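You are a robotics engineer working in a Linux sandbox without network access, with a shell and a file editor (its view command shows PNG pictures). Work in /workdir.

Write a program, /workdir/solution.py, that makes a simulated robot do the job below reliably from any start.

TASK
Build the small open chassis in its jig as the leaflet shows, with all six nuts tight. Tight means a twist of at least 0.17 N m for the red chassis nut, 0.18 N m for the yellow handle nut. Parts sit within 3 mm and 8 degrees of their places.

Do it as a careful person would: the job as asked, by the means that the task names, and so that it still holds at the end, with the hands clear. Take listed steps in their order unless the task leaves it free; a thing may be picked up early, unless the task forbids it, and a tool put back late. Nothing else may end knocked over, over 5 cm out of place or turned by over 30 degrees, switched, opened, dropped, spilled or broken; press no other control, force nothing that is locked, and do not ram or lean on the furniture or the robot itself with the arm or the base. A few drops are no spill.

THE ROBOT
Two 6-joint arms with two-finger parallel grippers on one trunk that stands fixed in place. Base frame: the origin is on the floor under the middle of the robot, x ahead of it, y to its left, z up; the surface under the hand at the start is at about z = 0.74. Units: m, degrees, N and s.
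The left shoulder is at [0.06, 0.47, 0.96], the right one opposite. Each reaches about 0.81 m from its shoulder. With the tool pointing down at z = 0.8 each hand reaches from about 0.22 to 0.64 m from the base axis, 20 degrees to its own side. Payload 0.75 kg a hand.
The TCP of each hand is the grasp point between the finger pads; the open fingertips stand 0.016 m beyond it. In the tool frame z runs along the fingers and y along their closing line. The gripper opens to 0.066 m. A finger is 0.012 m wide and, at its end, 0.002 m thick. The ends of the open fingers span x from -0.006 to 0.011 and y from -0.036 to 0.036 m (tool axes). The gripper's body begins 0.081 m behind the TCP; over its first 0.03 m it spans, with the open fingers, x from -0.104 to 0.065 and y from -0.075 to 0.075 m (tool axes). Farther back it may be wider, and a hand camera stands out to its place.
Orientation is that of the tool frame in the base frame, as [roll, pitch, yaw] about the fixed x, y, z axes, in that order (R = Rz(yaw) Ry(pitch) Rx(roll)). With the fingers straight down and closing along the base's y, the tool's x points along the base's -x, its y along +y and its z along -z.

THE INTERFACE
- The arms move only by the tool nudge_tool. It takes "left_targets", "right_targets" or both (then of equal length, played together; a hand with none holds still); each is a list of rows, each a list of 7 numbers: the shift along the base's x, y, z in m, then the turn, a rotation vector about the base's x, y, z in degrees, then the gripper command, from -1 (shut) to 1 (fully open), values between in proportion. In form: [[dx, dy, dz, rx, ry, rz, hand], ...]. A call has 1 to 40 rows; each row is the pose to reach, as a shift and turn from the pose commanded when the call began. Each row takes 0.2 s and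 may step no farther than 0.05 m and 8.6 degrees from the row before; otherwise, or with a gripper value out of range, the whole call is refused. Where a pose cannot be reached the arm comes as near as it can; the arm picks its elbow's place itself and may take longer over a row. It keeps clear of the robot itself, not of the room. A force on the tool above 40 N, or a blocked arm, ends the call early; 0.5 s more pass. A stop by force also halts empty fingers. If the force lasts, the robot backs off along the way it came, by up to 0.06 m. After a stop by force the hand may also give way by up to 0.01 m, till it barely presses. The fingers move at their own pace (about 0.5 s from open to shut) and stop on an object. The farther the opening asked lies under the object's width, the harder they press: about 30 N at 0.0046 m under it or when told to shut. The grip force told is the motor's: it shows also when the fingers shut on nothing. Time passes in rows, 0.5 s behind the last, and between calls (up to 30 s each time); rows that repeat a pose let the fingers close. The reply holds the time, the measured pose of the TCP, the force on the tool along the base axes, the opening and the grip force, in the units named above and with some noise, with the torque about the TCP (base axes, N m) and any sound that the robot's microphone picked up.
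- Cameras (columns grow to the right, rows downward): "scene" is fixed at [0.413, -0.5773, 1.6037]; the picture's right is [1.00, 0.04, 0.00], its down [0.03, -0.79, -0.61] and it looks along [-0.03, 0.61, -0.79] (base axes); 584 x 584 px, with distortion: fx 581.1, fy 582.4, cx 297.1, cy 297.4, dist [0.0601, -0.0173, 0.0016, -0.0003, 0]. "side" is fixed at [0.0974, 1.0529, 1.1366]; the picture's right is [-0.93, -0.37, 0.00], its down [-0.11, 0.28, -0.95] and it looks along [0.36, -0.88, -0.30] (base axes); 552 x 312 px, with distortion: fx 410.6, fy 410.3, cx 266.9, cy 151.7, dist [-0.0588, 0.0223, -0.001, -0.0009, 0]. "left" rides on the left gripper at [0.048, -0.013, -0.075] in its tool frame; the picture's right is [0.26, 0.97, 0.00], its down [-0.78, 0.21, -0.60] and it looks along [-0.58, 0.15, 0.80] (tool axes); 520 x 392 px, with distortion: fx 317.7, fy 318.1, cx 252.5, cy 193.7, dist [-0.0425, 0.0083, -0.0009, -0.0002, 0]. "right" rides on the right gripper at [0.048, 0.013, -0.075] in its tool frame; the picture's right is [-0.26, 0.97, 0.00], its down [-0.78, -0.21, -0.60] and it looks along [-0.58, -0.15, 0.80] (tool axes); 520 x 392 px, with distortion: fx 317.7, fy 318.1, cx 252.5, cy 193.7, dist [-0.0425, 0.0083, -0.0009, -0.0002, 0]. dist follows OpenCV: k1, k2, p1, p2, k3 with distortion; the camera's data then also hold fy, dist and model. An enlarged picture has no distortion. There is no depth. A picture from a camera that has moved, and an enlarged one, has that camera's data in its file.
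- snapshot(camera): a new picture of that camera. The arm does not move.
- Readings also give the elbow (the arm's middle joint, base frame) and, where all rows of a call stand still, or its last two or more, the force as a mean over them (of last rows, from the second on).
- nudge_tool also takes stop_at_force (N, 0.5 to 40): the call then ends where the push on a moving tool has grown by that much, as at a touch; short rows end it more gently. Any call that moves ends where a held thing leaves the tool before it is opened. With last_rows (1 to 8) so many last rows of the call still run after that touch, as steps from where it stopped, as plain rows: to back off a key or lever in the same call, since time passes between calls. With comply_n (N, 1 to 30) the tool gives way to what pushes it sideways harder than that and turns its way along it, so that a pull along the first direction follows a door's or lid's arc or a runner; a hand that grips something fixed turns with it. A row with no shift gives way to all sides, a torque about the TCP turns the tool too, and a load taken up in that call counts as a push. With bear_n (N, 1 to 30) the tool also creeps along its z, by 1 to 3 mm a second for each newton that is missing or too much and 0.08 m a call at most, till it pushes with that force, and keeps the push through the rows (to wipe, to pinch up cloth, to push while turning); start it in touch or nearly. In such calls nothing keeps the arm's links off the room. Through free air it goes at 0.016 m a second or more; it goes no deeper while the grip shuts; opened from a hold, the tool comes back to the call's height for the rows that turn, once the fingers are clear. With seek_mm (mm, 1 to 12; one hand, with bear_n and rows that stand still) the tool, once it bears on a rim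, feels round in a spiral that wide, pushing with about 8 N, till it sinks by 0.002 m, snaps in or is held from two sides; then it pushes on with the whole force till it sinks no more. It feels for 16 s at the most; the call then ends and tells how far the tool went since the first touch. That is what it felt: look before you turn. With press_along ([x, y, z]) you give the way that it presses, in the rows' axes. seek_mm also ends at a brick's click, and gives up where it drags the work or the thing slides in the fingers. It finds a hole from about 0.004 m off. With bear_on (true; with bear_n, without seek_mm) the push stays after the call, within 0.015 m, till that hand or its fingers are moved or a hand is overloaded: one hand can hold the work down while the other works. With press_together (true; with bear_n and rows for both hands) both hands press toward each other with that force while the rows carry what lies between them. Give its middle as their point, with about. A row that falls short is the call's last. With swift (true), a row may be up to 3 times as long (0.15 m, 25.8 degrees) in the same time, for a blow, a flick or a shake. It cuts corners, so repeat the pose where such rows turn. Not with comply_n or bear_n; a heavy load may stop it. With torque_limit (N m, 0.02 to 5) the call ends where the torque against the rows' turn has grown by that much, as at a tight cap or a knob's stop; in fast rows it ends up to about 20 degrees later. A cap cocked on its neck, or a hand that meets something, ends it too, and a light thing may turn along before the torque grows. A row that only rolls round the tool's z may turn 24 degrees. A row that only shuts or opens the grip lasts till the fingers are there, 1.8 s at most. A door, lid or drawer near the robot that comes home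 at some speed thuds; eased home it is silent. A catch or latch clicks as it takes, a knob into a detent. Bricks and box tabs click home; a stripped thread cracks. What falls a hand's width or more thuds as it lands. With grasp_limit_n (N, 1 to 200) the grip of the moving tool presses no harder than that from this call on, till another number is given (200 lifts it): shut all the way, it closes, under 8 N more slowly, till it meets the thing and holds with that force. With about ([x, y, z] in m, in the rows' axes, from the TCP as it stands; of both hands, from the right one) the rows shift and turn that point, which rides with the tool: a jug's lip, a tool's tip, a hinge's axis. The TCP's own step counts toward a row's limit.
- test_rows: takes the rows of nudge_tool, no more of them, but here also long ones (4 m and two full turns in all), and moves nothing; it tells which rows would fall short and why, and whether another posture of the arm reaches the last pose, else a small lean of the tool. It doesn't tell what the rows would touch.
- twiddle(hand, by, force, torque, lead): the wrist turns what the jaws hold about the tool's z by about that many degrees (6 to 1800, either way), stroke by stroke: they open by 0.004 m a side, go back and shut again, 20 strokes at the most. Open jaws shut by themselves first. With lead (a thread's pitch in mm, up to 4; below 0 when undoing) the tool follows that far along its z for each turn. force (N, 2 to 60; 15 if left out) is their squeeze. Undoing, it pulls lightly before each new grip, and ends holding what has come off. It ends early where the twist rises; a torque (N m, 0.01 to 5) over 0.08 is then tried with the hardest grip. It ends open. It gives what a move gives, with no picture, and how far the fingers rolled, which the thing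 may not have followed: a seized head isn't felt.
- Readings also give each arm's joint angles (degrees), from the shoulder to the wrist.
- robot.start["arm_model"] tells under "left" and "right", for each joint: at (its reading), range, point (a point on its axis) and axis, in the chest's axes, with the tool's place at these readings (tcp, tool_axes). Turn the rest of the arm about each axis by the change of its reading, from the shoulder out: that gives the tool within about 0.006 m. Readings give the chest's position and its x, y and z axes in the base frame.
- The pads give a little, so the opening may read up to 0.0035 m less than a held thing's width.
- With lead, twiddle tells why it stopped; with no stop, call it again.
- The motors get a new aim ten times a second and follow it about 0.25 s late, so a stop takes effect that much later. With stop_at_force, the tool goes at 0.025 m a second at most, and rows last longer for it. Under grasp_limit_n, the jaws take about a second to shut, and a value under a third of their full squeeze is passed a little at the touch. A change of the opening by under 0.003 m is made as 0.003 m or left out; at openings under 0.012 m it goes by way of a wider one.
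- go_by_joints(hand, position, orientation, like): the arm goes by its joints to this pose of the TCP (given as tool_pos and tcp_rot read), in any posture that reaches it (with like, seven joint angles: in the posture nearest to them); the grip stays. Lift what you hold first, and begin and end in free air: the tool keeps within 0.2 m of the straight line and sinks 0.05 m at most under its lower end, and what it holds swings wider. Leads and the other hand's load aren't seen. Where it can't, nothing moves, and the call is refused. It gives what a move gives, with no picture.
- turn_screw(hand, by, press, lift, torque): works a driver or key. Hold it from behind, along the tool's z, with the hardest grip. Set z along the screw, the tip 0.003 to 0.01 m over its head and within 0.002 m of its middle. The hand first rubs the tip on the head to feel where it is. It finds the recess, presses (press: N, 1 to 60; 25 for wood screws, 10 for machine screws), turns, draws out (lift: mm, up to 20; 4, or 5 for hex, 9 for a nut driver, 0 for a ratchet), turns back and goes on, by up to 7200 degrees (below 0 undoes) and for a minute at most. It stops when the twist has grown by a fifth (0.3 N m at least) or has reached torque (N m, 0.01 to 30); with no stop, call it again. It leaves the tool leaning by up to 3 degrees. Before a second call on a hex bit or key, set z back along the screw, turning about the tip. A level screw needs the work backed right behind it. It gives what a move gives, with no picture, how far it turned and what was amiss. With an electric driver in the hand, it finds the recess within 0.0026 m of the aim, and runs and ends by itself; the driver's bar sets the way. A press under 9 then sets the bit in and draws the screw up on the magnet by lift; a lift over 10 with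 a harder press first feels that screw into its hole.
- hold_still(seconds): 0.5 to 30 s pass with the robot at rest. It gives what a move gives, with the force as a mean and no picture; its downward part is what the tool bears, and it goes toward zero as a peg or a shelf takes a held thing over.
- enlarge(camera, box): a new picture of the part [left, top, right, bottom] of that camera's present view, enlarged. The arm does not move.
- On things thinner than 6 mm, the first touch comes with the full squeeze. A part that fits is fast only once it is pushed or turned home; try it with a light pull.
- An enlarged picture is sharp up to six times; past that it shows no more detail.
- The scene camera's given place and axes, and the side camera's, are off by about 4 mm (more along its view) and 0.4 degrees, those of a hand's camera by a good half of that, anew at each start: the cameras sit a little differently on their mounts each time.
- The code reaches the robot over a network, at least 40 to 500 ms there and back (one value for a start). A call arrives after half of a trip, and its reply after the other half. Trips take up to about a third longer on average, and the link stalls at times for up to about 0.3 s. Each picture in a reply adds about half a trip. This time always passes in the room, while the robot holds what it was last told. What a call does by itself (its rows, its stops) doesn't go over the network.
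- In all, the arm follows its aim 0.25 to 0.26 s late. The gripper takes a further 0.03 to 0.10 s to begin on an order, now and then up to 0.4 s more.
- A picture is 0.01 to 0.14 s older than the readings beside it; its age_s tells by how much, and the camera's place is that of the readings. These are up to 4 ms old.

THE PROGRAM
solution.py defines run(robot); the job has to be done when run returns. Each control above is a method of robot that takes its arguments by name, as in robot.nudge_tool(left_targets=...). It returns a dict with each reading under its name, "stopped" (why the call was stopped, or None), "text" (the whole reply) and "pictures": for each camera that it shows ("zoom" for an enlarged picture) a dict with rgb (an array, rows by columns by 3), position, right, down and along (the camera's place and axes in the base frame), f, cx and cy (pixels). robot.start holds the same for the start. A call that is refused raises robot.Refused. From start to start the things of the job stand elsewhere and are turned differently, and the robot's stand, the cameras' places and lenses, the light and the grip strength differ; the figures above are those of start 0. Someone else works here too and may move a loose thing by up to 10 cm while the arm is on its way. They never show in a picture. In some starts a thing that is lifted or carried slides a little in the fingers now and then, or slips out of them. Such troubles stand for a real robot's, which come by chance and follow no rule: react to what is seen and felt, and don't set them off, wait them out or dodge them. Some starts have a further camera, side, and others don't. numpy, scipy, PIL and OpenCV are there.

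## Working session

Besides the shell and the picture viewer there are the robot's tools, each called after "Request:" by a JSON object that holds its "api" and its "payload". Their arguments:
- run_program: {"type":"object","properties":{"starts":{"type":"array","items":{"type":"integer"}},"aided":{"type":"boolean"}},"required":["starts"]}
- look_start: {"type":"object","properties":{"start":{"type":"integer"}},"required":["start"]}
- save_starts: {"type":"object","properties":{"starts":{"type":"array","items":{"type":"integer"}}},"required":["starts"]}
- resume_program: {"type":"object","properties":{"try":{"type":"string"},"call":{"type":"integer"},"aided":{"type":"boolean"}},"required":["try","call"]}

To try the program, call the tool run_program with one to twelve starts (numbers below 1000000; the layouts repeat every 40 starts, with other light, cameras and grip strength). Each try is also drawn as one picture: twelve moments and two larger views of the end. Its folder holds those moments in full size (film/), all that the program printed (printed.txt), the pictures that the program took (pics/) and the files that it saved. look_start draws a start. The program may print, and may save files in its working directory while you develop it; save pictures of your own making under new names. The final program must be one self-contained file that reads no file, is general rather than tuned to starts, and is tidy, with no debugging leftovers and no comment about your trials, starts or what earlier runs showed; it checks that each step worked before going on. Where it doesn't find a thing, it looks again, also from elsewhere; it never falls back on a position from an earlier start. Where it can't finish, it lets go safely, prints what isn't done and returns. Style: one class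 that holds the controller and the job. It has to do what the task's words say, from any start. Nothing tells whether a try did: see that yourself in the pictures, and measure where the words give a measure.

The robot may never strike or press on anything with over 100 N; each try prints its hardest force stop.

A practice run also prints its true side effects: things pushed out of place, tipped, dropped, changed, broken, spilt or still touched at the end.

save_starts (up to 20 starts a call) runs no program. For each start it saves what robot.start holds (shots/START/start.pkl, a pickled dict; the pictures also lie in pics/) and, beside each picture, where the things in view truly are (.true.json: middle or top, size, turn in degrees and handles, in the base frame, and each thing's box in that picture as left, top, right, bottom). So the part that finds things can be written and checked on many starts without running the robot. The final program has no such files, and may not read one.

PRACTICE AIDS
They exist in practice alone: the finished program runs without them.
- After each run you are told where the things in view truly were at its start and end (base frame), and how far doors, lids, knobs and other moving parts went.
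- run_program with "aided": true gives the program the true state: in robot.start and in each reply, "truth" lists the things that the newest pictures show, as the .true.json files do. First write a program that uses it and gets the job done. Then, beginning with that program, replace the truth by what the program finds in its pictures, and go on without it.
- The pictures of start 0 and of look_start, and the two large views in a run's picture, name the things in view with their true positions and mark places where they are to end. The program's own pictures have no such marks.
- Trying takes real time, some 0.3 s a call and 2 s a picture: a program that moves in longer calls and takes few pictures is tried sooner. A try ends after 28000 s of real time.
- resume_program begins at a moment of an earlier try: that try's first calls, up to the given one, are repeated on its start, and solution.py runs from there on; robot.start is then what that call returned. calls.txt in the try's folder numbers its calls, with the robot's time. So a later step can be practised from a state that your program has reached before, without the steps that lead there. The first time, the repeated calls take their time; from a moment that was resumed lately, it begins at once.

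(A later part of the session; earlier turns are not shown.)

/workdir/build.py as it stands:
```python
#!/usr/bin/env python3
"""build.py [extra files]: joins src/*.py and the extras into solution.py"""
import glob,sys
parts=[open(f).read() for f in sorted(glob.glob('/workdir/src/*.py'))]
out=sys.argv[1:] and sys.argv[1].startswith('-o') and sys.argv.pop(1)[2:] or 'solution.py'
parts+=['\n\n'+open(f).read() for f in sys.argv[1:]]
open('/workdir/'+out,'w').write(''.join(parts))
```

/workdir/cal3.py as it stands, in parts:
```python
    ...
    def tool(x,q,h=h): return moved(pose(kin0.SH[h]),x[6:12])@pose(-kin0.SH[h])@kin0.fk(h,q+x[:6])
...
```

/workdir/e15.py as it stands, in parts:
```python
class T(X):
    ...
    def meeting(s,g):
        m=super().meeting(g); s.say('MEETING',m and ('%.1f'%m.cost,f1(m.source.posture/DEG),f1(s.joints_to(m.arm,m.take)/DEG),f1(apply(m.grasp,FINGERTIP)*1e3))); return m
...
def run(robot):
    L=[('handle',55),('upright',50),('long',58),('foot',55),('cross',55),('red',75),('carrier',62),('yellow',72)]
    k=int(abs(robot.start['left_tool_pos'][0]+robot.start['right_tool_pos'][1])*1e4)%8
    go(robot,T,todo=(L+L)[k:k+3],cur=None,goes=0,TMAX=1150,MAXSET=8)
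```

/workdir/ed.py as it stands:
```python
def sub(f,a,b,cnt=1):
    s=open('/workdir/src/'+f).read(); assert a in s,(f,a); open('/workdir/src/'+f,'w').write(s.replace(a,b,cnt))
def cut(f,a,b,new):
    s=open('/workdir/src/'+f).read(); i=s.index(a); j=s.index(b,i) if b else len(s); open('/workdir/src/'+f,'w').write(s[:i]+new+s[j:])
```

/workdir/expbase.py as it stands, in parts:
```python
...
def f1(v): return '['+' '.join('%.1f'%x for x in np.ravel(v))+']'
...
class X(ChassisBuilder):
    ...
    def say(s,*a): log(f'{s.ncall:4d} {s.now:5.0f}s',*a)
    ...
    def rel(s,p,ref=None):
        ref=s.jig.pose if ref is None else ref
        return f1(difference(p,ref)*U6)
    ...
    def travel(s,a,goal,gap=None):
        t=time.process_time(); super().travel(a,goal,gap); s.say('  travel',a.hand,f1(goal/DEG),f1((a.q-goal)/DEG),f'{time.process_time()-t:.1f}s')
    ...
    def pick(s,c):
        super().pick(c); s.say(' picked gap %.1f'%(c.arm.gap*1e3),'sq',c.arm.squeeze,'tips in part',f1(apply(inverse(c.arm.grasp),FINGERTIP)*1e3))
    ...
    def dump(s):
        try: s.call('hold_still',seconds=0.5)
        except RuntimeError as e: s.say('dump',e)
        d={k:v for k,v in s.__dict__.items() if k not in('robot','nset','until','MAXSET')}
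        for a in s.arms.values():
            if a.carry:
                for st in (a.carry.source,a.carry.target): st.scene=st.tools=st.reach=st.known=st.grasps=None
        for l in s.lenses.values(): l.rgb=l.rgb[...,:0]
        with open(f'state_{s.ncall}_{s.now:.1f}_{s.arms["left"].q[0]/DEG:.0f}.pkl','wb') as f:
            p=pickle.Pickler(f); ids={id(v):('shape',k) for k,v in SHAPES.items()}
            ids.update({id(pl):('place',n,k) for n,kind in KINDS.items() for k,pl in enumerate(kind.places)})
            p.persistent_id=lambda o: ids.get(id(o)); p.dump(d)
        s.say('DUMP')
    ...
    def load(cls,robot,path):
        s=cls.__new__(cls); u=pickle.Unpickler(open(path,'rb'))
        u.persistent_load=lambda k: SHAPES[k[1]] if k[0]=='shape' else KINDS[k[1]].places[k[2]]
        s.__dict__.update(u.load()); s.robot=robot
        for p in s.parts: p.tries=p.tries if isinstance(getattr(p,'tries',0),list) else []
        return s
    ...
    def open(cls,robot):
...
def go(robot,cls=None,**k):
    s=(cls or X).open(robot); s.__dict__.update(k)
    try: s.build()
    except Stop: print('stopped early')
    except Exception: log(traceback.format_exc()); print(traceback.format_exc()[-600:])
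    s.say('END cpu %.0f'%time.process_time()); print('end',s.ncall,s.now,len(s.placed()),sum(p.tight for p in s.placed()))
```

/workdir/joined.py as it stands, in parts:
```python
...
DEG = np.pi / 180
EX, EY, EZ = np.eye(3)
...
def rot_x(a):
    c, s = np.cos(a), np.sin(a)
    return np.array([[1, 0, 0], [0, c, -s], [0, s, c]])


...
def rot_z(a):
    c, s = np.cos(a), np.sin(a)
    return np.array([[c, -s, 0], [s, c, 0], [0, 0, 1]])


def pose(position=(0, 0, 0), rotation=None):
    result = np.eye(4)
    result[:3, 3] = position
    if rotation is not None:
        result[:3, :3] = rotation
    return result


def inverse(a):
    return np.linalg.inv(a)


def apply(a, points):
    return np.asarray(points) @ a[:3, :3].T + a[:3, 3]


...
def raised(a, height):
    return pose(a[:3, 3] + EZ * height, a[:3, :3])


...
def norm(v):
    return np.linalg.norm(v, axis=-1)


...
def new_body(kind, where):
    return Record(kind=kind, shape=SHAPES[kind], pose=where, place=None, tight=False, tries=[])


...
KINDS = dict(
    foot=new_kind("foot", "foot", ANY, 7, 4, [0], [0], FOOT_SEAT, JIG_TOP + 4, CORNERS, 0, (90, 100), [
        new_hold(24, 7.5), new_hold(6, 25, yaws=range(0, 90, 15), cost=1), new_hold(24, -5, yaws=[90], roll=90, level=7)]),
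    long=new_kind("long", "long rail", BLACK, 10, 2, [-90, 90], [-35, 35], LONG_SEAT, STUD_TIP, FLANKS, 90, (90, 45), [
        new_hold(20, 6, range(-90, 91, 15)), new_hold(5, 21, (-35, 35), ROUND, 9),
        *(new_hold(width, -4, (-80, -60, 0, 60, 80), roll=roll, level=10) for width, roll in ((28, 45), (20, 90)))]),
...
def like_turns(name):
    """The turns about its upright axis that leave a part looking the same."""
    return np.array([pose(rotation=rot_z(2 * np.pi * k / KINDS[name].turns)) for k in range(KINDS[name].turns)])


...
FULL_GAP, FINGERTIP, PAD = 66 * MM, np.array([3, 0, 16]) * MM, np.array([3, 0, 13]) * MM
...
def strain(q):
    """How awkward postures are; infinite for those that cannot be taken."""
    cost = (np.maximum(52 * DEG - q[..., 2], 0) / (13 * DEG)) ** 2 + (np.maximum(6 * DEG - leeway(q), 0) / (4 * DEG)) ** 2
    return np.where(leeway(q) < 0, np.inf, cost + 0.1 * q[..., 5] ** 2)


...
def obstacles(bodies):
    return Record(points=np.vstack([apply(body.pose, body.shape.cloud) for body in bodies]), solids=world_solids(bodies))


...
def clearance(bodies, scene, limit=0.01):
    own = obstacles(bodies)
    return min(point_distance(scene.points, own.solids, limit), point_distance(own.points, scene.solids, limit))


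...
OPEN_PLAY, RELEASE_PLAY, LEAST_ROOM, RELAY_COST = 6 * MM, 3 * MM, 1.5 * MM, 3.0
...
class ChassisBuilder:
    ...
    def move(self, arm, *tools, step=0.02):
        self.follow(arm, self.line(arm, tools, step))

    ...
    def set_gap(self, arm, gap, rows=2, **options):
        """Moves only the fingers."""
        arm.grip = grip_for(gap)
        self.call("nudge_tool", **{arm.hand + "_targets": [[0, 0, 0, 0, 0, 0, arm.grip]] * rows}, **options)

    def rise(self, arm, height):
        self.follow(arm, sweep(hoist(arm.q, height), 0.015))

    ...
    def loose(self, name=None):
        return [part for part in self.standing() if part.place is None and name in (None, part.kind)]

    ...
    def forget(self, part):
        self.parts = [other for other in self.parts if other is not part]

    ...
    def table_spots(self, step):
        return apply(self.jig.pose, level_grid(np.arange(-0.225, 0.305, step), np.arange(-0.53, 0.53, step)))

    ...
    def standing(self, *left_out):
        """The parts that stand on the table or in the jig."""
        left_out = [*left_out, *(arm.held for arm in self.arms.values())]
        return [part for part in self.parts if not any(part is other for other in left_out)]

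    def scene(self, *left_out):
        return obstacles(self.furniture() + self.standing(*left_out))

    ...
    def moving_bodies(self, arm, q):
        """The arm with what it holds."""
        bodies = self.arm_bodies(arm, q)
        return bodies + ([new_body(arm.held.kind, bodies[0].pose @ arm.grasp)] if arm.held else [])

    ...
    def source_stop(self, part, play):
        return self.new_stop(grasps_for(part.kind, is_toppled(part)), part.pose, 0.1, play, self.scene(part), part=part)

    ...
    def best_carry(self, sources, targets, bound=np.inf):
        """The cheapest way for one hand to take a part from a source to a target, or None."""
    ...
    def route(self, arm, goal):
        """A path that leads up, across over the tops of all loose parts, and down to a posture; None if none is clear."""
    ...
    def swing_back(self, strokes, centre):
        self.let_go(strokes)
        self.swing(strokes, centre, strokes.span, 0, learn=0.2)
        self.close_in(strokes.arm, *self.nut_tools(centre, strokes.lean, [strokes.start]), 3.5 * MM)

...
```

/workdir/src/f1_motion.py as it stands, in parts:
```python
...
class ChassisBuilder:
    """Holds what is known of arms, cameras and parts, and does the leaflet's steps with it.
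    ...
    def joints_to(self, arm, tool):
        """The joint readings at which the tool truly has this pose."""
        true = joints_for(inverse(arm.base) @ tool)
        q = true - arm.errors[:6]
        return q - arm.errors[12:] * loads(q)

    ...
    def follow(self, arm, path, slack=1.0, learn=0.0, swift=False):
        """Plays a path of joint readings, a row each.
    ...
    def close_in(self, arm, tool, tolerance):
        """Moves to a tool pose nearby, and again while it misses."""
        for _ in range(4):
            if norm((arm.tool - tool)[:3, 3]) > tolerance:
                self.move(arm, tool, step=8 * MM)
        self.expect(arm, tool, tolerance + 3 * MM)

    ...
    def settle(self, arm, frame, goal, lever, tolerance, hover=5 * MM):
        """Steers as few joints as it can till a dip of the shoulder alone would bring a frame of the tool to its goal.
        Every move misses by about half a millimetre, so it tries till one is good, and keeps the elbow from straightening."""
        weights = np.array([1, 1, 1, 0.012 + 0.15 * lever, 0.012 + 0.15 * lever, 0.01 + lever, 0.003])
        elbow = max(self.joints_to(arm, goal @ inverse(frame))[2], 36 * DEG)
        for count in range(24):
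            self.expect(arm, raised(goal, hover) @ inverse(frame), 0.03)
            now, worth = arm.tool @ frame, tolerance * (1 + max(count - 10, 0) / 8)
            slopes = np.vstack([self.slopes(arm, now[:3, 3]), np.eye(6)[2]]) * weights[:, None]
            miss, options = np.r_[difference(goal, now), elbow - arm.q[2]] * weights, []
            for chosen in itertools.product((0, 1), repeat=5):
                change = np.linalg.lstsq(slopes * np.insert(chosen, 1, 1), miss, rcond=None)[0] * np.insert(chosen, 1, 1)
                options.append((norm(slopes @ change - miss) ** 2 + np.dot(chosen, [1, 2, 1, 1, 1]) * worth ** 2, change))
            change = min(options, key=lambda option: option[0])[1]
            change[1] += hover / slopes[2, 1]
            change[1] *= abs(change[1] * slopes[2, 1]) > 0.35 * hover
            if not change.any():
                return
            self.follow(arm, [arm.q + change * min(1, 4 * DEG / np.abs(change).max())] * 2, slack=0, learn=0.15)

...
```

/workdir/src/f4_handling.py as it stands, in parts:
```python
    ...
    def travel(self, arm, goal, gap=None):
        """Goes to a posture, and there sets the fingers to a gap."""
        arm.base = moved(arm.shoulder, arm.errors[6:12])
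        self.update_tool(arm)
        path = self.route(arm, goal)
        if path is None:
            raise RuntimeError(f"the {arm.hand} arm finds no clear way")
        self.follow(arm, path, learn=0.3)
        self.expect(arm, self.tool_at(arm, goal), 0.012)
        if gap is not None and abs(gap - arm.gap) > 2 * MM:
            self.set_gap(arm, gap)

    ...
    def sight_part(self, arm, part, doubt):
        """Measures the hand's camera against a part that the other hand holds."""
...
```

Request:
{"api": "run_program", "payload": {"starts": [0,1,2,3,4,5,6,7]}}

```text
start 0: the program ran to its end; ended at 305 s after 105 calls; force stops 0; side effects: none; picture: runs/031_start0/film.png
truly, at the start (base frame, m): chassis foot middle [0.298, 0.329, 0.773], turned -86.0 degrees; chassis foot middle [0.303, 0.027, 0.773], turned 134.0 degrees; chassis foot middle [0.352, 0.258, 0.773], turned -58.0 degrees; chassis foot middle [0.533, -0.024, 0.773], turned -162.0 degrees; long black rail middle [0.429, 0.329, 0.755], turned 1.0 degrees; black cross rail middle [0.496, 0.438, 0.791], turned 13.0 degrees; silver upright middle [0.319, 0.455, 0.77], turned -45.0 degrees; blue board carrier middle [0.495, -0.078, 0.748], turned 0.0 degrees; long black rail middle [0.461, 0.377, 0.755], turned 2.0 degrees; black cross rail middle [0.55, 0.542, 0.791], turned -21.0 degrees; silver upright middle [0.625, 0.405, 0.77], turned 64.0 degrees; blue board carrier middle [0.561, -0.189, 0.748], turned -16.0 degrees; orange carrying handle middle [0.379, -0.033, 0.758], turned 5.0 degrees; red chassis nut middle [0.315, -0.109, 0.747], turned -87.0 degrees; red chassis nut middle [0.641, -0.127, 0.747], turned 156.0 degrees; red chassis nut middle [0.386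, -0.107, 0.747], turned 89.0 degrees
truly, at the end (base frame, m): 
60 184s toppled on purpose upright
~~~~~~^^
  File "solution.py", line 2379, in next_step
    if h: s.deliver(h[0])
          ~~~~~~~~~^^^^^^
  File "solution.py", line 2270, in deliver
    p=a.held; super().deliver(a); s.say('DELIVERED',p.kind,s.rel(p.pose),p.place is not None)
              ~~~~~~~~~~~~~~~^^^
  File "solution.py", line 1902, in deliver
    self.shun(arm.carry, -1)
    ~~~~~~~~~^^^^^^^^^^^^^^^
  File "solution.py", line 1554, in shun
    for grasp, tool in enumerate(carry.source.grasps.poses):
                                 ^^^^^^^^^^^^^^^^^^^^^^^^^
AttributeError: 'NoneType' object has no attribute 'poses'

end 105 304.6 0 0

start 1: the program ran to its end; ended at 264 s after 102 calls; force stops 0; side effects: none; picture: runs/031_start1/film.png
truly, at the start (base frame, m): chassis foot middle [0.307, 0.385, 0.773], turned -105.0 degrees; chassis foot middle [0.318, -0.036, 0.773], turned 148.0 degrees; chassis foot middle [0.315, 0.193, 0.773], turned 136.0 degrees; chassis foot middle [0.372, 0.023, 0.773], turned -156.0 degrees; long black rail middle [0.434, 0.33, 0.755], turned -171.0 degrees; black cross rail middle [0.49, 0.46, 0.791], turned -2.0 degrees; silver upright middle [0.566, 0.591, 0.77], turned 69.0 degrees; blue board carrier middle [0.491, -0.119, 0.748], turned -2.0 degrees; long black rail middle [0.457, 0.393, 0.755], turned -174.0 degrees; black cross rail middle [0.599, 0.526, 0.791], turned 8.0 degrees; silver upright middle [0.384, 0.469, 0.77], turned -13.0 degrees; blue board carrier middle [0.366, -0.147, 0.748], turned 97.0 degrees; orange carrying handle middle [0.461, -0.031, 0.758], turned 6.0 degrees; red chassis nut middle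 [0.477, -0.257, 0.747], turned 15.0 degrees; red chassis nut middle [0.302, -0.222, 0.747], turned -143.0 degrees; red chassis nut middle [0.318, -0.154, 0.747], turned 100.0 degrees
truly, at the end (base frame, m): chassis foot middle [0.307, 0.385, 0.773], turned -105.0 degrees; chassis foot middle [0.318, -0.036, 0.773], turned 148.0 degrees; chassis foot middle [0.315, 0.193, 0.773], turned 136.0 degrees; chassis foot middle [0.372, 0.023, 0.773], turned -156.0 degrees; long black rail middle [0.434, 0.33, 0.755], turned -171.0 degrees; black cross rail middle [0.49, 0.46, 0.791], turned -2.0 degrees; silver upright middle [0.566, 0.591, 0.77], turned 69.0 degrees; blue board carrier middle [0.491, -0.119, 0.748], turned -2.0 degrees; long black rail middle [0.457, 0.393, 0.755], turned -174.0 degrees; black cross rail middle [0.599, 0.526, 0.791], turned 8.0 degrees; silver upright middle [0.291, 0.028, 0.77], turned 158.0 degrees; blue board carrier middle [0.366, -0.147, 0.748], turned 97.0 degrees; orange carrying handle middle [0.461, -0.031, 0.758], turned 6.0 degrees; red chassis nut middle [0.477, -0.257, 0.747], turned 15.0 degrees; red chassis nut middle [0.302, -0.222, 0.747], turned -143.0 degrees; red chassis nut middle [0.318, -0.154, 0.747], turned 100.0 degrees
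58 157s toppled on purpose upright
~~~~~~^^
  File "solution.py", line 2379, in next_step
    if h: s.deliver(h[0])
          ~~~~~~~~~^^^^^^
  File "solution.py", line 2270, in deliver
    p=a.held; super().deliver(a); s.say('DELIVERED',p.kind,s.rel(p.pose),p.place is not None)
              ~~~~~~~~~~~~~~~^^^
  File "solution.py", line 1902, in deliver
    self.shun(arm.carry, -1)
    ~~~~~~~~~^^^^^^^^^^^^^^^
  File "solution.py", line 1554, in shun
    for grasp, tool in enumerate(carry.source.grasps.poses):
                                 ^^^^^^^^^^^^^^^^^^^^^^^^^
AttributeError: 'NoneType' object has no attribute 'poses'

end 102 264.1 0 0

start 2: the program ran to its end; ended at 302 s after 115 calls; force stops 0; side effects: none; picture: runs/031_start2/film.png
truly, at the start (base frame, m): chassis foot middle [0.298, 0.116, 0.773], turned 171.0 degrees; chassis foot middle [0.306, 0.06, 0.773], turned -136.0 degrees; chassis foot middle [0.326, -0.166, 0.773], turned -121.0 degrees; chassis foot middle [0.417, -0.292, 0.773], turned 110.0 degrees; long black rail middle [0.435, 0.182, 0.755], turned 1.0 degrees; black cross rail middle [0.496, 0.301, 0.791], turned -4.0 degrees; silver upright middle [0.697, 0.244, 0.77], turned -151.0 degrees; blue board carrier middle [0.503, -0.221, 0.748], turned -7.0 degrees; long black rail middle [0.501, 0.237, 0.755], turned -8.0 degrees; black cross rail middle [0.523, 0.372, 0.791], turned -15.0 degrees; silver upright middle [0.408, 0.139, 0.77], turned -28.0 degrees; blue board carrier middle [0.537, -0.299, 0.748], turned 0.0 degrees; orange carrying handle middle [0.471, -0.154, 0.758], turned 1.0 degrees; red chassis nut middle [0.354, -0.284, 0.747], turned 84.0 degrees; red chassis nut middle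 [0.402, -0.401, 0.747], turned -35.0 degrees; red chassis nut middle [0.53, -0.341, 0.747], turned -8.0 degrees
truly, at the end (base frame, m): chassis foot middle [0.298, 0.116, 0.773], turned 171.0 degrees; chassis foot middle [0.306, 0.06, 0.773], turned -136.0 degrees; chassis foot middle [0.326, -0.166, 0.773], turned -121.0 degrees; chassis foot middle [0.417, -0.292, 0.773], turned 110.0 degrees; long black rail middle [0.435, 0.182, 0.755], turned 1.0 degrees; black cross rail middle [0.496, 0.301, 0.791], turned -4.0 degrees; silver upright middle [0.697, 0.244, 0.77], turned -151.0 degrees; blue board carrier middle [0.503, -0.221, 0.748], turned -7.0 degrees; long black rail middle [0.501, 0.237, 0.755], turned -8.0 degrees; black cross rail middle [0.523, 0.372, 0.791], turned -15.0 degrees; silver upright middle [0.288, -0.001, 0.77], turned -22.0 degrees; blue board carrier middle [0.537, -0.299, 0.748], turned 0.0 degrees; orange carrying handle middle [0.471, -0.154, 0.758], turned 1.0 degrees; red chassis nut middle [0.354, -0.284, 0.747], turned 84.0 degrees; red chassis nut middle [0.402, -0.401, 0.747], turned -35.0 degrees; red chassis nut middle [0.53, -0.341, 0.747], turned -8.0 degrees
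69 199s toppled on purpose upright
~~~~~~^^
  File "solution.py", line 2379, in next_step
    if h: s.deliver(h[0])
          ~~~~~~~~~^^^^^^
  File "solution.py", line 2270, in deliver
    p=a.held; super().deliver(a); s.say('DELIVERED',p.kind,s.rel(p.pose),p.place is not None)
              ~~~~~~~~~~~~~~~^^^
  File "solution.py", line 1902, in deliver
    self.shun(arm.carry, -1)
    ~~~~~~~~~^^^^^^^^^^^^^^^
  File "solution.py", line 1554, in shun
    for grasp, tool in enumerate(carry.source.grasps.poses):
                                 ^^^^^^^^^^^^^^^^^^^^^^^^^
AttributeError: 'NoneType' object has no attribute 'poses'

end 115 302.3 0 0

start 3: the program ran to its end; ended at 287 s after 106 calls; force stops 0; side effects: none; picture: runs/031_start3/film.png
truly, at the start (base frame, m): chassis foot middle [0.542, 0.23, 0.773], turned -30.0 degrees; chassis foot middle [0.294, 0.106, 0.773], turned -171.0 degrees; chassis foot middle [0.323, -0.266, 0.773], turned -175.0 degrees; chassis foot middle [0.332, 0.022, 0.773], turned -174.0 degrees; long black rail middle [0.378, 0.227, 0.755], turned -6.0 degrees; black cross rail middle [0.584, 0.341, 0.791], turned 2.0 degrees; silver upright middle [0.383, 0.453, 0.77], turned -106.0 degrees; blue board carrier middle [0.554, -0.301, 0.748], turned 6.0 degrees; long black rail middle [0.466, 0.289, 0.755], turned 7.0 degrees; black cross rail middle [0.524, 0.448, 0.791], turned -23.0 degrees; silver upright middle [0.349, 0.164, 0.77], turned 58.0 degrees; blue board carrier middle [0.563, -0.206, 0.748], turned 173.0 degrees; orange carrying handle middle [0.427, -0.111, 0.758], turned -23.0 degrees; red chassis nut middle [0.328, -0.22, 0.747], turned -48.0 degrees; red chassis nut middle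 [0.387, -0.251, 0.747], turned 48.0 degrees; red chassis nut middle [0.387, -0.321, 0.747], turned 19.0 degrees
truly, at the end (base frame, m): chassis foot middle [0.542, 0.23, 0.773], turned -30.0 degrees; chassis foot middle [0.294, 0.106, 0.773], turned -171.0 degrees; chassis foot middle [0.323, -0.266, 0.773], turned -175.0 degrees; chassis foot middle [0.332, 0.022, 0.773], turned -174.0 degrees; long black rail middle [0.378, 0.227, 0.755], turned -6.0 degrees; black cross rail middle [0.584, 0.341, 0.791], turned 2.0 degrees; silver upright middle [0.383, 0.453, 0.77], turned -106.0 degrees; blue board carrier middle [0.554, -0.301, 0.748], turned 6.0 degrees; long black rail middle [0.466, 0.289, 0.755], turned 7.0 degrees; black cross rail middle [0.524, 0.448, 0.791], turned -23.0 degrees; silver upright middle [0.349, 0.164, 0.77], turned 58.0 degrees; blue board carrier middle [0.563, -0.206, 0.748], turned 173.0 degrees; orange carrying handle middle [0.427, -0.111, 0.758], turned -23.0 degrees; red chassis nut middle [0.308, 0.33, 0.747], turned -51.0 degrees; red chassis nut middle [0.387, -0.251, 0.747], turned 48.0 degrees; red chassis nut middle [0.387, -0.321, 0.747], turned 19.0 degrees
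61 182s toppled on purpose red
~~~~~~^^
  File "solution.py", line 2379, in next_step
    if h: s.deliver(h[0])
          ~~~~~~~~~^^^^^^
  File "solution.py", line 2270, in deliver
    p=a.held; super().deliver(a); s.say('DELIVERED',p.kind,s.rel(p.pose),p.place is not None)
              ~~~~~~~~~~~~~~~^^^
  File "solution.py", line 1902, in deliver
    self.shun(arm.carry, -1)
    ~~~~~~~~~^^^^^^^^^^^^^^^
  File "solution.py", line 1554, in shun
    for grasp, tool in enumerate(carry.source.grasps.poses):
                                 ^^^^^^^^^^^^^^^^^^^^^^^^^
AttributeError: 'NoneType' object has no attribute 'poses'

end 106 286.4 0 0

start 4: the program ran to its end; ended at 423 s after 132 calls; force stops 0; side effects: none; picture: runs/031_start4/film.png
truly, at the start (base frame, m): chassis foot middle [0.283, -0.075, 0.773], turned -156.0 degrees; chassis foot middle [0.246, 0.155, 0.773], turned 85.0 degrees; chassis foot middle [0.291, 0.074, 0.773], turned -92.0 degrees; chassis foot middle [0.316, -0.305, 0.773], turned 10.0 degrees; long black rail middle [0.393, 0.153, 0.755], turned 2.0 degrees; black cross rail middle [0.472, 0.259, 0.791], turned -4.0 degrees; silver upright middle [0.351, 0.428, 0.77], turned -157.0 degrees; blue board carrier middle [0.445, -0.236, 0.748], turned -1.0 degrees; long black rail middle [0.413, 0.206, 0.755], turned 0.0 degrees; black cross rail middle [0.476, 0.346, 0.791], turned 15.0 degrees; silver upright middle [0.342, 0.319, 0.77], turned 49.0 degrees; blue board carrier middle [0.424, -0.307, 0.748], turned -21.0 degrees; orange carrying handle middle [0.416, -0.186, 0.758], turned -3.0 degrees; red chassis nut middle [0.648, -0.336, 0.747], turned -38.0 degrees; red chassis nut middle [0.271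, -0.382, 0.747], turned 14.0 degrees; red chassis nut middle [0.265, -0.222, 0.747], turned -153.0 degrees
truly, at the end (base frame, m): chassis foot middle [0.283, -0.075, 0.773], turned -156.0 degrees; chassis foot middle [0.238, 0.039, 0.773], turned 46.0 degrees; chassis foot middle [0.291, 0.074, 0.773], turned -92.0 degrees; chassis foot middle [0.316, -0.305, 0.773], turned 10.0 degrees; long black rail middle [0.415, 0.006, 0.763], turned 6.0 degrees; black cross rail middle [0.472, 0.259, 0.791], turned -4.0 degrees; silver upright middle [0.351, 0.428, 0.77], turned -157.0 degrees; blue board carrier middle [0.445, -0.236, 0.748], turned -1.0 degrees; long black rail middle [0.413, 0.206, 0.755], turned 0.0 degrees; black cross rail middle [0.476, 0.346, 0.791], turned 15.0 degrees; silver upright middle [0.342, 0.319, 0.77], turned 49.0 degrees; blue board carrier middle [0.424, -0.307, 0.748], turned -21.0 degrees; orange carrying handle middle [0.416, -0.186, 0.758], turned -3.0 degrees; red chassis nut middle [0.648, -0.336, 0.747], turned -38.0 degrees; red chassis nut middle [0.271, -0.382, 0.747], turned 14.0 degrees; red chassis nut middle [0.265, -0.222, 0.747], turned -153.0 degrees
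67 214s toppled on purpose long
89 296s toppled on purpose foot
~~~~~~^^
  File "solution.py", line 2379, in next_step
    if h: s.deliver(h[0])
          ~~~~~~~~~^^^^^^
  File "solution.py", line 2270, in deliver
    p=a.held; super().deliver(a); s.say('DELIVERED',p.kind,s.rel(p.pose),p.place is not None)
              ~~~~~~~~~~~~~~~^^^
  File "solution.py", line 1902, in deliver
    self.shun(arm.carry, -1)
    ~~~~~~~~~^^^^^^^^^^^^^^^
  File "solution.py", line 1554, in shun
    for grasp, tool in enumerate(carry.source.grasps.poses):
                                 ^^^^^^^^^^^^^^^^^^^^^^^^^
AttributeError: 'NoneType' object has no attribute 'poses'

end 132 422.2 0 0

start 5: the program ran to its end; ended at 409 s after 134 calls; force stops 0; side effects: none; picture: runs/031_start5/film.png
truly, at the start (base frame, m): chassis foot middle [0.339, 0.255, 0.773], turned -128.0 degrees; chassis foot middle [0.303, 0.367, 0.773], turned 149.0 degrees; chassis foot middle [0.388, -0.235, 0.773], turned -70.0 degrees; chassis foot middle [0.363, 0.152, 0.773], turned 52.0 degrees; long black rail middle [0.463, 0.323, 0.755], turned 0.0 degrees; black cross rail middle [0.45, 0.453, 0.791], turned -5.0 degrees; silver upright middle [0.293, 0.449, 0.77], turned -67.0 degrees; blue board carrier middle [0.482, -0.106, 0.748], turned -5.0 degrees; long black rail middle [0.505, 0.392, 0.755], turned 1.0 degrees; black cross rail middle [0.47, 0.501, 0.791], turned -1.0 degrees; silver upright middle [0.485, 0.582, 0.77], turned 55.0 degrees; blue board carrier middle [0.666, -0.202, 0.748], turned 86.0 degrees; orange carrying handle middle [0.402, -0.038, 0.758], turned -17.0 degrees; red chassis nut middle [0.368, -0.131, 0.747], turned -22.0 degrees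; red chassis nut middle [0.31, -0.158, 0.747], turned -123.0 degrees; red chassis nut middle [0.502, -0.255, 0.747], turned -176.0 degrees
truly, at the end (base frame, m): chassis foot middle [0.339, 0.255, 0.773], turned -128.0 degrees; chassis foot middle [0.303, 0.367, 0.773], turned 149.0 degrees; chassis foot middle [0.388, -0.235, 0.773], turned -70.0 degrees; chassis foot middle [0.363, 0.152, 0.773], turned 52.0 degrees; long black rail middle [0.463, 0.323, 0.755], turned 0.0 degrees; black cross rail middle [0.45, 0.453, 0.791], turned -5.0 degrees; silver upright middle [0.289, 0.01, 0.77], turned -22.0 degrees; blue board carrier middle [0.482, -0.106, 0.748], turned -5.0 degrees; long black rail middle [0.505, 0.392, 0.755], turned 1.0 degrees; black cross rail middle [0.47, 0.501, 0.791], turned -1.0 degrees; silver upright middle [0.485, 0.582, 0.77], turned 55.0 degrees; blue board carrier middle [0.666, -0.202, 0.748], turned 86.0 degrees; orange carrying handle middle [0.345, -0.064, 0.758], turned 180.0 degrees; red chassis nut middle [0.368, -0.131, 0.747], turned -22.0 degrees; red chassis nut middle [0.31, -0.158, 0.747], turned -123.0 degrees; red chassis nut middle [0.502, -0.255, 0.747], turned -176.0 degrees
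66 212s toppled on purpose handle
90 293s toppled on purpose upright
~~~~~~^^
  File "solution.py", line 2379, in next_step
    if h: s.deliver(h[0])
          ~~~~~~~~~^^^^^^
  File "solution.py", line 2270, in deliver
    p=a.held; super().deliver(a); s.say('DELIVERED',p.kind,s.rel(p.pose),p.place is not None)
              ~~~~~~~~~~~~~~~^^^
  File "solution.py", line 1902, in deliver
    self.shun(arm.carry, -1)
    ~~~~~~~~~^^^^^^^^^^^^^^^
  File "solution.py", line 1554, in shun
    for grasp, tool in enumerate(carry.source.grasps.poses):
                                 ^^^^^^^^^^^^^^^^^^^^^^^^^
AttributeError: 'NoneType' object has no attribute 'poses'

end 134 408.7 0 0

start 6: the program ran to its end; ended at 363 s after 126 calls; force stops 0; side effects: none; picture: runs/031_start6/film.png
truly, at the start (base frame, m): chassis foot middle [0.295, 0.07, 0.773], turned -55.0 degrees; chassis foot middle [0.34, 0.143, 0.773], turned -160.0 degrees; chassis foot middle [0.49, -0.149, 0.773], turned -115.0 degrees; chassis foot middle [0.539, -0.144, 0.773], turned -165.0 degrees; long black rail middle [0.462, 0.287, 0.755], turned -1.0 degrees; black cross rail middle [0.438, 0.398, 0.791], turned -2.0 degrees; silver upright middle [0.286, 0.21, 0.77], turned -16.0 degrees; blue board carrier middle [0.462, -0.072, 0.748], turned -8.0 degrees; long black rail middle [0.402, 0.332, 0.755], turned 5.0 degrees; black cross rail middle [0.393, 0.49, 0.791], turned -13.0 degrees; silver upright middle [0.308, 0.389, 0.77], turned -177.0 degrees; blue board carrier middle [0.444, -0.256, 0.748], turned -178.0 degrees; orange carrying handle middle [0.34, 0.003, 0.758], turned 89.0 degrees; red chassis nut middle [0.438, -0.156, 0.747], turned -124.0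 degrees; red chassis nut middle [0.33, -0.207, 0.747], turned 163.0 degrees; red chassis nut middle [0.642, -0.228, 0.747], turned 95.0 degrees
truly, at the end (base frame, m): 
82 259s toppled on purpose upright
~~~~~~^^
  File "solution.py", line 2379, in next_step
    if h: s.deliver(h[0])
          ~~~~~~~~~^^^^^^
  File "solution.py", line 2270, in deliver
    p=a.held; super().deliver(a); s.say('DELIVERED',p.kind,s.rel(p.pose),p.place is not None)
              ~~~~~~~~~~~~~~~^^^
  File "solution.py", line 1902, in deliver
    self.shun(arm.carry, -1)
    ~~~~~~~~~^^^^^^^^^^^^^^^
  File "solution.py", line 1554, in shun
    for grasp, tool in enumerate(carry.source.grasps.poses):
                                 ^^^^^^^^^^^^^^^^^^^^^^^^^
AttributeError: 'NoneType' object has no attribute 'poses'

end 126 362.7 0 0

start 7: the program ran to its end; ended at 338 s after 102 calls; force stops 0; side effects: none; picture: runs/031_start7/film.png
truly, at the start (base frame, m): chassis foot middle [0.479, 0.255, 0.773], turned 34.0 degrees; chassis foot middle [0.311, 0.329, 0.773], turned -6.0 degrees; chassis foot middle [0.531, -0.331, 0.773], turned -115.0 degrees; chassis foot middle [0.316, -0.042, 0.773], turned 11.0 degrees; long black rail middle [0.374, 0.107, 0.755], turned 18.0 degrees; black cross rail middle [0.633, 0.24, 0.791], turned 7.0 degrees; silver upright middle [0.416, 0.303, 0.77], turned 53.0 degrees; blue board carrier middle [0.443, -0.27, 0.748], turned -8.0 degrees; long black rail middle [0.437, 0.176, 0.755], turned -1.0 degrees; black cross rail middle [0.62, 0.319, 0.791], turned -30.0 degrees; silver upright middle [0.345, 0.24, 0.77], turned 25.0 degrees; blue board carrier middle [0.504, -0.451, 0.748], turned -101.0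 degrees; orange carrying handle middle [0.46, -0.222, 0.758], turned 0.0 degrees; red chassis nut middle [0.308, -0.122, 0.747], turned 15.0 degrees; red chassis nut middle [0.323, -0.304, 0.747], turned 49.0 degrees; red chassis nut middle [0.645, -0.343, 0.747], turned 92.0 degrees
truly, at the end (base frame, m): chassis foot middle [0.479, 0.255, 0.773], turned 34.0 degrees; chassis foot middle [0.39, -0.37, 0.773], turned -45.0 degrees; chassis foot middle [0.531, -0.331, 0.773], turned -115.0 degrees; chassis foot middle [0.316, -0.042, 0.773], turned 11.0 degrees; long black rail middle [0.374, 0.107, 0.755], turned 18.0 degrees; black cross rail middle [0.633, 0.24, 0.791], turned 7.0 degrees; silver upright middle [0.416, 0.303, 0.77], turned 53.0 degrees; blue board carrier middle [0.443, -0.27, 0.748], turned -8.0 degrees; long black rail middle [0.437, 0.176, 0.755], turned -1.0 degrees; black cross rail middle [0.62, 0.319, 0.791], turned -30.0 degrees; silver upright middle [0.345, 0.24, 0.77], turned 25.0 degrees; blue board carrier middle [0.504, -0.451, 0.748], turned -101.0 degrees; orange carrying handle middle [0.46, -0.222, 0.758], turned 0.0 degrees; red chassis nut middle [0.308, -0.122, 0.747], turned 15.0 degrees; red chassis nut middle [0.323, -0.304, 0.747], turned 49.0 degrees; red chassis nut middle [0.645, -0.343, 0.747], turned 92.0 degrees
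57 196s toppled on purpose foot
~~~~~~^^
  File "solution.py", line 2379, in next_step
    if h: s.deliver(h[0])
          ~~~~~~~~~^^^^^^
  File "solution.py", line 2270, in deliver
    p=a.held; super().deliver(a); s.say('DELIVERED',p.kind,s.rel(p.pose),p.place is not None)
              ~~~~~~~~~~~~~~~^^^
  File "solution.py", line 1902, in deliver
    self.shun(arm.carry, -1)
    ~~~~~~~~~^^^^^^^^^^^^^^^
  File "solution.py", line 1554, in shun
    for grasp, tool in enumerate(carry.source.grasps.poses):
                                 ^^^^^^^^^^^^^^^^^^^^^^^^^
AttributeError: 'NoneType' object has no attribute 'poses'

end 102 337.3 0 0
```

```bash
cd /workdir && sed -i 's/st.scene=st.tools=st.reach=st.known=st.grasps=None/st.scene=st.tools=st.reach=st.known=None/' expbase.py; for n in 0 3 4 5 6; do echo "== $n"; awk '/toppled on/{f=1} f' runs/031_start$n/log.txt | grep "^ *[0-9]* *[0-9]*s" | grep -v "DUMP\|travel\|  fit[0-9]\|s     [a-z]*\[" | sed 's/  */ /g' | cut -c1-150; done
```

```text
== 0
 60 184s SETBACK RuntimeError('toppled on purpose upright') < next_step:2385 topple:2369
 66 194s SURVEY [338.1 544.2 740.0] missing {} 15s
 67 211s RIGHTING upright [-73.6 349.6 9.4 42.9 -100.1 -101.3] tilt 90 (np.float64(2.022821492790568), np.float64(0.02), '[0.0 -6.0 15.0]')
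 75 224s settle 1 q3 123 [3.3 0.9 6.3 -0.0 -1.1 -0.3]
 78 230s picked gap 19.0 sq 30.2 tips in part [-0.0 -5.3 15.3]
 83 235s measured upright [0.4 -0.2 -1.2 -1.0 -1.1 0.0] F [1.0 -0.1 -8.1] gap 19.0
 83 235s MEETING ('0.3', '[-48.1 16.6 90.3 -43.1 43.2 -21.3]', '[85.3 35.8 90.8 -93.2 83.9 -11.8]', '[0.0 0.0 44.0]')
 88 267s sighted [0.8 0.1 0.6 0.4 -0.2 0.6]
 89 270s closed in [0.5 1.3 -0.7 -0.0 -0.0 0.3]
 90 270s sighted [-0.7 -0.6 -0.4 -0.2 0.5 0.2]
 91 273s closed in [-0.1 0.4 -1.1 0.1 0.3 0.1]
 94 278s DELIVERED upright [-114.6 -153.7 249.3 37.1 -85.5 -34.5] False
 101 298s measured upright [-0.8 -2.9 13.6 -0.6 -0.7 -0.4] F [0.9 1.4 4.2] gap 19.4
 self.shun(arm.carry, -1)
 105 305s END cpu 72
== 3
 61 182s SETBACK RuntimeError('toppled on purpose red') < next_step:2385 topple:2369
 68 196s SURVEY [402.0 -180.0 740.0] missing {} 4s
 69 201s RIGHTING red [-74.3 -215.5 9.7 89.3 11.4 15.7] tilt 90 (np.float64(1.6523233346417077), np.float64(0.024), '[0.0 -6.0 9.0]')
 77 215s settle 1 q3 94 [1.6 0.7 3.8 0.4 -0.6 0.1]
 80 220s picked gap 21.2 sq 31.9 tips in part [0.1 -4.6 8.6]
 85 225s measured red [-1.0 -0.5 0.4 -0.1 -0.0 0.0] F [1.0 0.4 -6.5] gap 21.2
 85 225s MEETING ('3.0', '[49.9 19.1 86.9 37.4 45.1 29.0]', '[-81.7 33.6 91.5 95.4 77.6 12.0]', '[0.0 0.0 6.4]')
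 90 253s sighted [-1.0 -0.1 3.4 -0.7 1.9 -0.7]
 91 255s closed in [-0.7 0.6 -0.9 0.2 0.0 -0.1]
 92 255s sighted [1.1 -0.7 -1.4 -0.1 -0.9 0.3]
 93 258s closed in [-0.9 0.7 -1.5 0.2 -0.2 0.2]
 96 263s DELIVERED red [-124.4 -41.2 249.0 100.4 -40.5 -101.5] False
 102 281s measured red [2.2 3.3 16.9 0.1 -1.6 -0.1] F [2.7 -1.7 5.1] gap 21.4
 self.shun(arm.carry, -1)
 106 286s END cpu 67
== 4
 67 214s SETBACK RuntimeError('toppled on purpose long') < next_step:2385 topple:2369
 73 227s SURVEY [410.1 11.0 740.0] missing {} 31s
 82 276s settle 1 q3 114 [1.5 -2.3 5.0 -0.4 -0.4 0.1]
 85 282s picked gap 23.1 sq 19.8 tips in part [1.2 -0.0 9.2]
 89 296s SETBACK RuntimeError('toppled on purpose foot') < next_step:2385 topple:2369
 95 308s SURVEY [290.6 371.1 740.0] missing {} 29s
 96 339s RIGHTING foot [-122.3 376.1 10.9 69.9 66.9 66.7] tilt 89 (np.float64(0.512755312723205), np.float64(0.024), '[0.0 -4.6 7.0]')
 104 353s settle 1 q3 142 [3.5 -2.0 5.1 -0.6 -1.1 -0.2]
 107 359s picked gap 23.1 sq 19.7 tips in part [-0.1 -4.3 7.5]
 112 366s measured foot [-0.2 1.2 -0.9 0.0 0.0 0.0] F [0.7 0.3 -8.8] gap 23.1
 112 366s MEETING ('1.3', '[-46.3 24.6 86.9 -62.1 64.8 5.9]', '[36.5 49.8 65.0 87.4 108.6 2.6]', '[0.0 0.0 25.0]')
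 116 388s sighted [3.5 -6.3 -0.0 0.5 1.2 0.0]
 117 391s closed in [-0.8 0.1 -1.2 -0.2 0.5 0.3]
 118 391s sighted [-3.0 4.2 -1.4 0.7 -1.7 -0.1]
 119 393s closed in [-0.1 0.5 -0.9 0.1 0.2 0.0]
 122 399s DELIVERED foot [-143.7 -6.8 252.4 49.8 78.1 -3.3] False
 128 416s measured foot [-2.2 -3.4 13.0 -2.5 -1.0 0.2] F [1.6 2.9 2.8] gap 4.3
 self.shun(arm.carry, -1)
 132 422s END cpu 119
== 5
 66 212s SETBACK RuntimeError('toppled on purpose handle') < next_step:2385 topple:2369
 73 229s SURVEY [344.2 -44.1 740.0] missing {} 20s
 84 277s settle 1 q3 145 [2.8 -0.5 3.6 0.0 -0.7 -0.1]
 87 282s picked gap 18.8 sq 33.1 tips in part [0.7 0.0 45.0]
 90 293s SETBACK RuntimeError('toppled on purpose upright') < next_step:2385 topple:2369
 96 302s SURVEY [462.6 166.9 740.0] missing {} 19s
 97 323s RIGHTING upright [-16.1 14.2 17.5 3.1 -126.6 -127.1] tilt 90 (np.float64(1.4506342787692397), np.float64(0.02), '[0.0 -6.0 15.0]')
 105 334s settle 1 q3 81 [0.5 -0.6 5.0 -0.3 -0.3 -0.2]
 108 340s picked gap 19.2 sq 32.7 tips in part [-0.0 -4.6 15.3]
 113 344s measured upright [0.3 -0.5 -0.3 -0.6 -0.0 -0.2] F [1.4 -0.2 -7.0] gap 19.2
 113 344s MEETING ('0.3', '[-49.2 18.8 87.4 -40.7 44.5 -22.8]', '[84.6 35.4 92.9 -93.7 85.9 -7.5]', '[0.0 0.0 44.0]')
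 118 374s sighted [0.6 1.1 0.0 0.8 0.2 0.4]
 119 376s closed in [-1.8 -0.2 -0.8 -0.3 -0.3 0.1]
 120 376s sighted [0.1 -0.6 0.2 -0.0 0.0 0.0]
 121 379s closed in [-0.7 0.4 0.7 -0.1 -0.2 0.3]
 124 385s DELIVERED upright [-116.6 -165.3 249.5 36.4 -85.6 -36.0] False
 130 402s measured upright [-1.2 -6.8 14.4 -1.0 -0.7 -0.7] F [0.8 1.4 3.4] gap 18.8
 self.shun(arm.carry, -1)
 134 409s END cpu 104
== 6
 82 259s SETBACK RuntimeError('toppled on purpose upright') < next_step:2385 topple:2369
 88 266s SURVEY [588.1 509.3 740.0] missing {} 13s
 89 280s RIGHTING upright [105.4 327.6 9.2 2.1 -124.8 -127.9] tilt 89 (np.float64(2.0843688519593395), np.float64(0.02), '[0.0 -5.6 15.0]')
 97 292s settle 1 q3 76 [1.3 -0.6 4.2 0.0 -0.4 0.0]
 100 297s picked gap 19.2 sq 33.2 tips in part [-0.1 -4.4 12.9]
 105 302s measured upright [0.0 -1.2 -0.7 0.5 0.0 0.6] F [4.8 -0.4 -7.0] gap 19.2
 105 302s MEETING ('0.3', '[-50.4 17.7 89.1 -40.4 39.3 -26.7]', '[86.5 35.2 87.8 -87.9 85.6 -12.5]', '[0.0 0.0 44.0]')
 110 331s sighted [-0.3 0.9 2.8 0.4 0.1 -0.3]
 111 334s closed in [0.2 -0.8 0.2 0.3 -0.0 -0.1]
 112 334s sighted [-0.2 0.2 0.0 -0.0 -0.0 0.2]
 113 336s closed in [-0.2 0.3 1.5 0.1 -0.1 0.1]
 116 342s DELIVERED upright [-121.0 -117.7 247.7 31.5 -82.2 -39.0] False
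 122 357s measured upright [2.2 -2.9 10.2 0.1 0.2 -0.2] F [1.5 2.3 4.3] gap 18.9
 self.shun(arm.carry, -1)
 126 363s END cpu 85
```

```bash
cd /workdir && python3 - <<'EOF'
from ed import *
sub('f4_handling.py','self.follow(arm, path, learn=0.3)','self.follow(arm, path, learn=0.2)')
sub('f1_motion.py','slack=0, learn=0.15','slack=0, learn=0.1')
sub('f6_job.py','learn=0.3','learn=0.2')
import pickle
print([pickle.load(open(f'runs/027_start{n}/replies.pkl','rb'))[1]['left_tool_pos'][0] for n in (50,56,43,46,15)])
EOF
cat >> expbase.py <<'EOF'
def _meeting(s,g):
    m=ChassisBuilder.meeting(s,g); s.say('MEETING',m and ('%.1f'%m.cost,f1(m.source.posture/DEG),f1(s.joints_to(m.arm,m.take)/DEG),f1(apply(m.grasp,FINGERTIP)*1e3))); return m
def _sight_part(s,a,part,doubt):
    t=a.tool; ChassisBuilder.sight_part(s,a,part,doubt); s.say('  sighted',s.rel(a.tool,t))
def _close_in(s,a,tool,tol):
    n,t=s.ncall,a.tool
    try: ChassisBuilder.close_in(s,a,tool,tol)
    finally:
        if s.ncall>n: s.felt=s.felt+[f'C{s.ncall-n}'+f1((t-tool)[:3,3]*1e3).replace(' ',',')]
X.meeting,X.sight_part,X.close_in=_meeting,_sight_part,_close_in
EOF
```

```text
[0.3476, 0.3891, 0.4249, 0.3533, 0.2591]
```

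```bash
cd /workdir && cat > e16.py <<'EOF'
class T(X):
    todo=None; knock=False
    def seize(s,c,g):
        if not s.knock: return super().seize(c,g)
        s.knock=False; a=c.arm; p=c.source.part; around=obstacles([s.jig]+s.standing(p))
        d=max((p.pose[:3,1]*k for k in (1,-1)),key=lambda d:clearance([new_body(p.kind,pose(d*0.04)@p.pose)],around,0.04))
        if p.kind=='cross': s.move(a,raised(a.tool,0.05)); s.move(a,pose((p.pose[:3,3]-apply(a.tool,PAD))*[1,1,0])@a.tool)
        s.set_gap(a,FULL_GAP,rows=3); s.move(a,pose(d*(0.047 if p.kind=='handle' else 0.07)+EZ*0.003)@a.tool,step=0.01); s.rise(a,0.06)
        s.forget(p); raise RuntimeError('knocked over on purpose '+p.kind)
    def topple(s,name,ang):
        part=min(s.loose(name),key=lambda p:p.pose[0,3]); src=s.source_stop(part,OPEN_PLAY)
        s.knock=ang==0; c=s.best_carry([src],[src]); s.pick(c); a=c.arm
        around=obstacles([s.jig,s.leaflet]+s.standing()); scene=s.scene()
        spots=[p for p in s.table_spots(0.03) if -0.13<(p-s.jig.pose[:3,3])[0]<0.12 and 0.15<abs((p-s.jig.pose[:3,3])[1])<0.42]
        spots=sorted(spots,key=lambda p:-norm(around.points[:,:2]-p[:2]).min())
        for p,h,yaw,sg,lt in itertools.product(spots[:25],(0.06,0.1),range(0,360,30),(1,-1),like_turns(name)[::max(1,KINDS[name].turns//4)]):
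            q=s.joints_to(a,pose(p+EZ*h,rot_z(yaw*DEG)@rot_x(sg*ang*DEG))@lt@inverse(a.grasp))
            if strain(q)<1 and clearance(s.moving_bodies(a,q),scene,0.02)>0.008 and s.route(a,q):
                s.travel(a,q); a.held=None; s.set_gap(a,FULL_GAP,rows=4); s.move(a,a.tool@pose(-EZ*0.04)); s.forget(part); s.focus=p
                raise RuntimeError('toppled on purpose '+name)
        s.say('NO TOPPLE POSE')
    def next_step(s):
        if s.todo:
            t,s.todo=s.todo,None; s.topple(*t); return True
        return super().next_step()
def run(robot):
    x=robot.start['left_tool_pos'][0]
    L=[('handle',0),('cross',0),('handle',0),('carrier',80),('long',80),('handle',0),('yellow',72)]
    go(robot,T,todo=None if x in [0.3476, 0.3891, 0.4249, 0.3533, 0.2591] else L[round(x*1e4)%7],MAXSET=8)
EOF
python3 build.py devtools.py expbase.py e16.py && python3 -c "import solution"; cat p1.py | head -30; OMP_NUM_THREADS=1 timeout 500 python3 p1.py 3 | tail -30 | cut -c1-150
```

```text
from dev import *
JP=pickle.load(open('jigs.pkl','rb'))
def world(n):
    r=pickle.load(open(f'shots/{n}/start.pkl','rb')); s=ChassisBuilder(Record(start=r))
    s.jig=new_body('jig',JP[n]); s.leaflet=new_body('leaflet',JP[n]@pose([.12,0,0])); T={}
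    for f in glob.glob(f'shots/{n}/pics/*.true.json'):
        for t in json.load(open(f))['things']: T[tuple(t['centre'])]=t
    s.parts=true_bodies(T.values()); return s
def desc(c):
    lean=np.arctan2(-c.grasp[2,0],-c.grasp[2,2])/DEG; x=apply(c.grasp,FINGERTIP)[0]*1e3
    q3=[joints_for(inverse(c.arm.base)@t)[2]/DEG for t in (c.take,c.target.known[[k for k,v in c.target.known.items() if k[0]==c.arm.hand and np.allclose(c.source.grasps.poses[k[1]],c.grasp)][0]][1])]
    return f'{c.arm.hand[0]}{c.cost:.1f}/l{lean:.0f}/q{q3[0]:.0f},{q3[1]:.0f}'+('s' if c.width<.01 else '')
if __name__=='__main__':
  for n in map(int,sys.argv[1:]):
    s=world(n); out=[]; t0=time.time()
    out.append('park %s'%[round(s.parkings(a)[0][0]/DEG) for a in s.arms.values()])
    for name,kind in KINDS.items():
        out.append('| '+name)
        for it in range(12):
            if not s.open_places(name): break
            if not s.loose(name):
                for y in np.arange(-.5,0,.02):
                    p=new_body(name,s.jig.pose@pose([-.1,y,0]))
                    if clearance([p],obstacles(s.parts),.03)>.029: break
                s.parts.append(p)
            try: c=s.plan(name)
            except RuntimeError: out.append('NONE'); p=s.loose(name)[0]; p.place=s.open_places(name)[0]; p.pose=s.jig.pose@p.place; continue
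            p=c.source.part; p.pose=c.target.where; p.place=c.target.place; out.append(desc(c)+('>' if p.place is None else ''))
            if kind.nut and p.place is not None:
                try: b=s.best_strokes(p); out.append(f'[{b.arm.hand[0]}{b.lean/DEG:.0f}:{b.span/DEG:.0f}]')
3 [478.  50.] 36 park [90, -60] | foot r1.6/l20/q83,51s l0.5/l5/q72,51 r0.5/l-0/q124,55 l0.5/l-0/q99,83 | long l1.8/l25/q121,52 l0.1/l-0/q108,59 | cro
```

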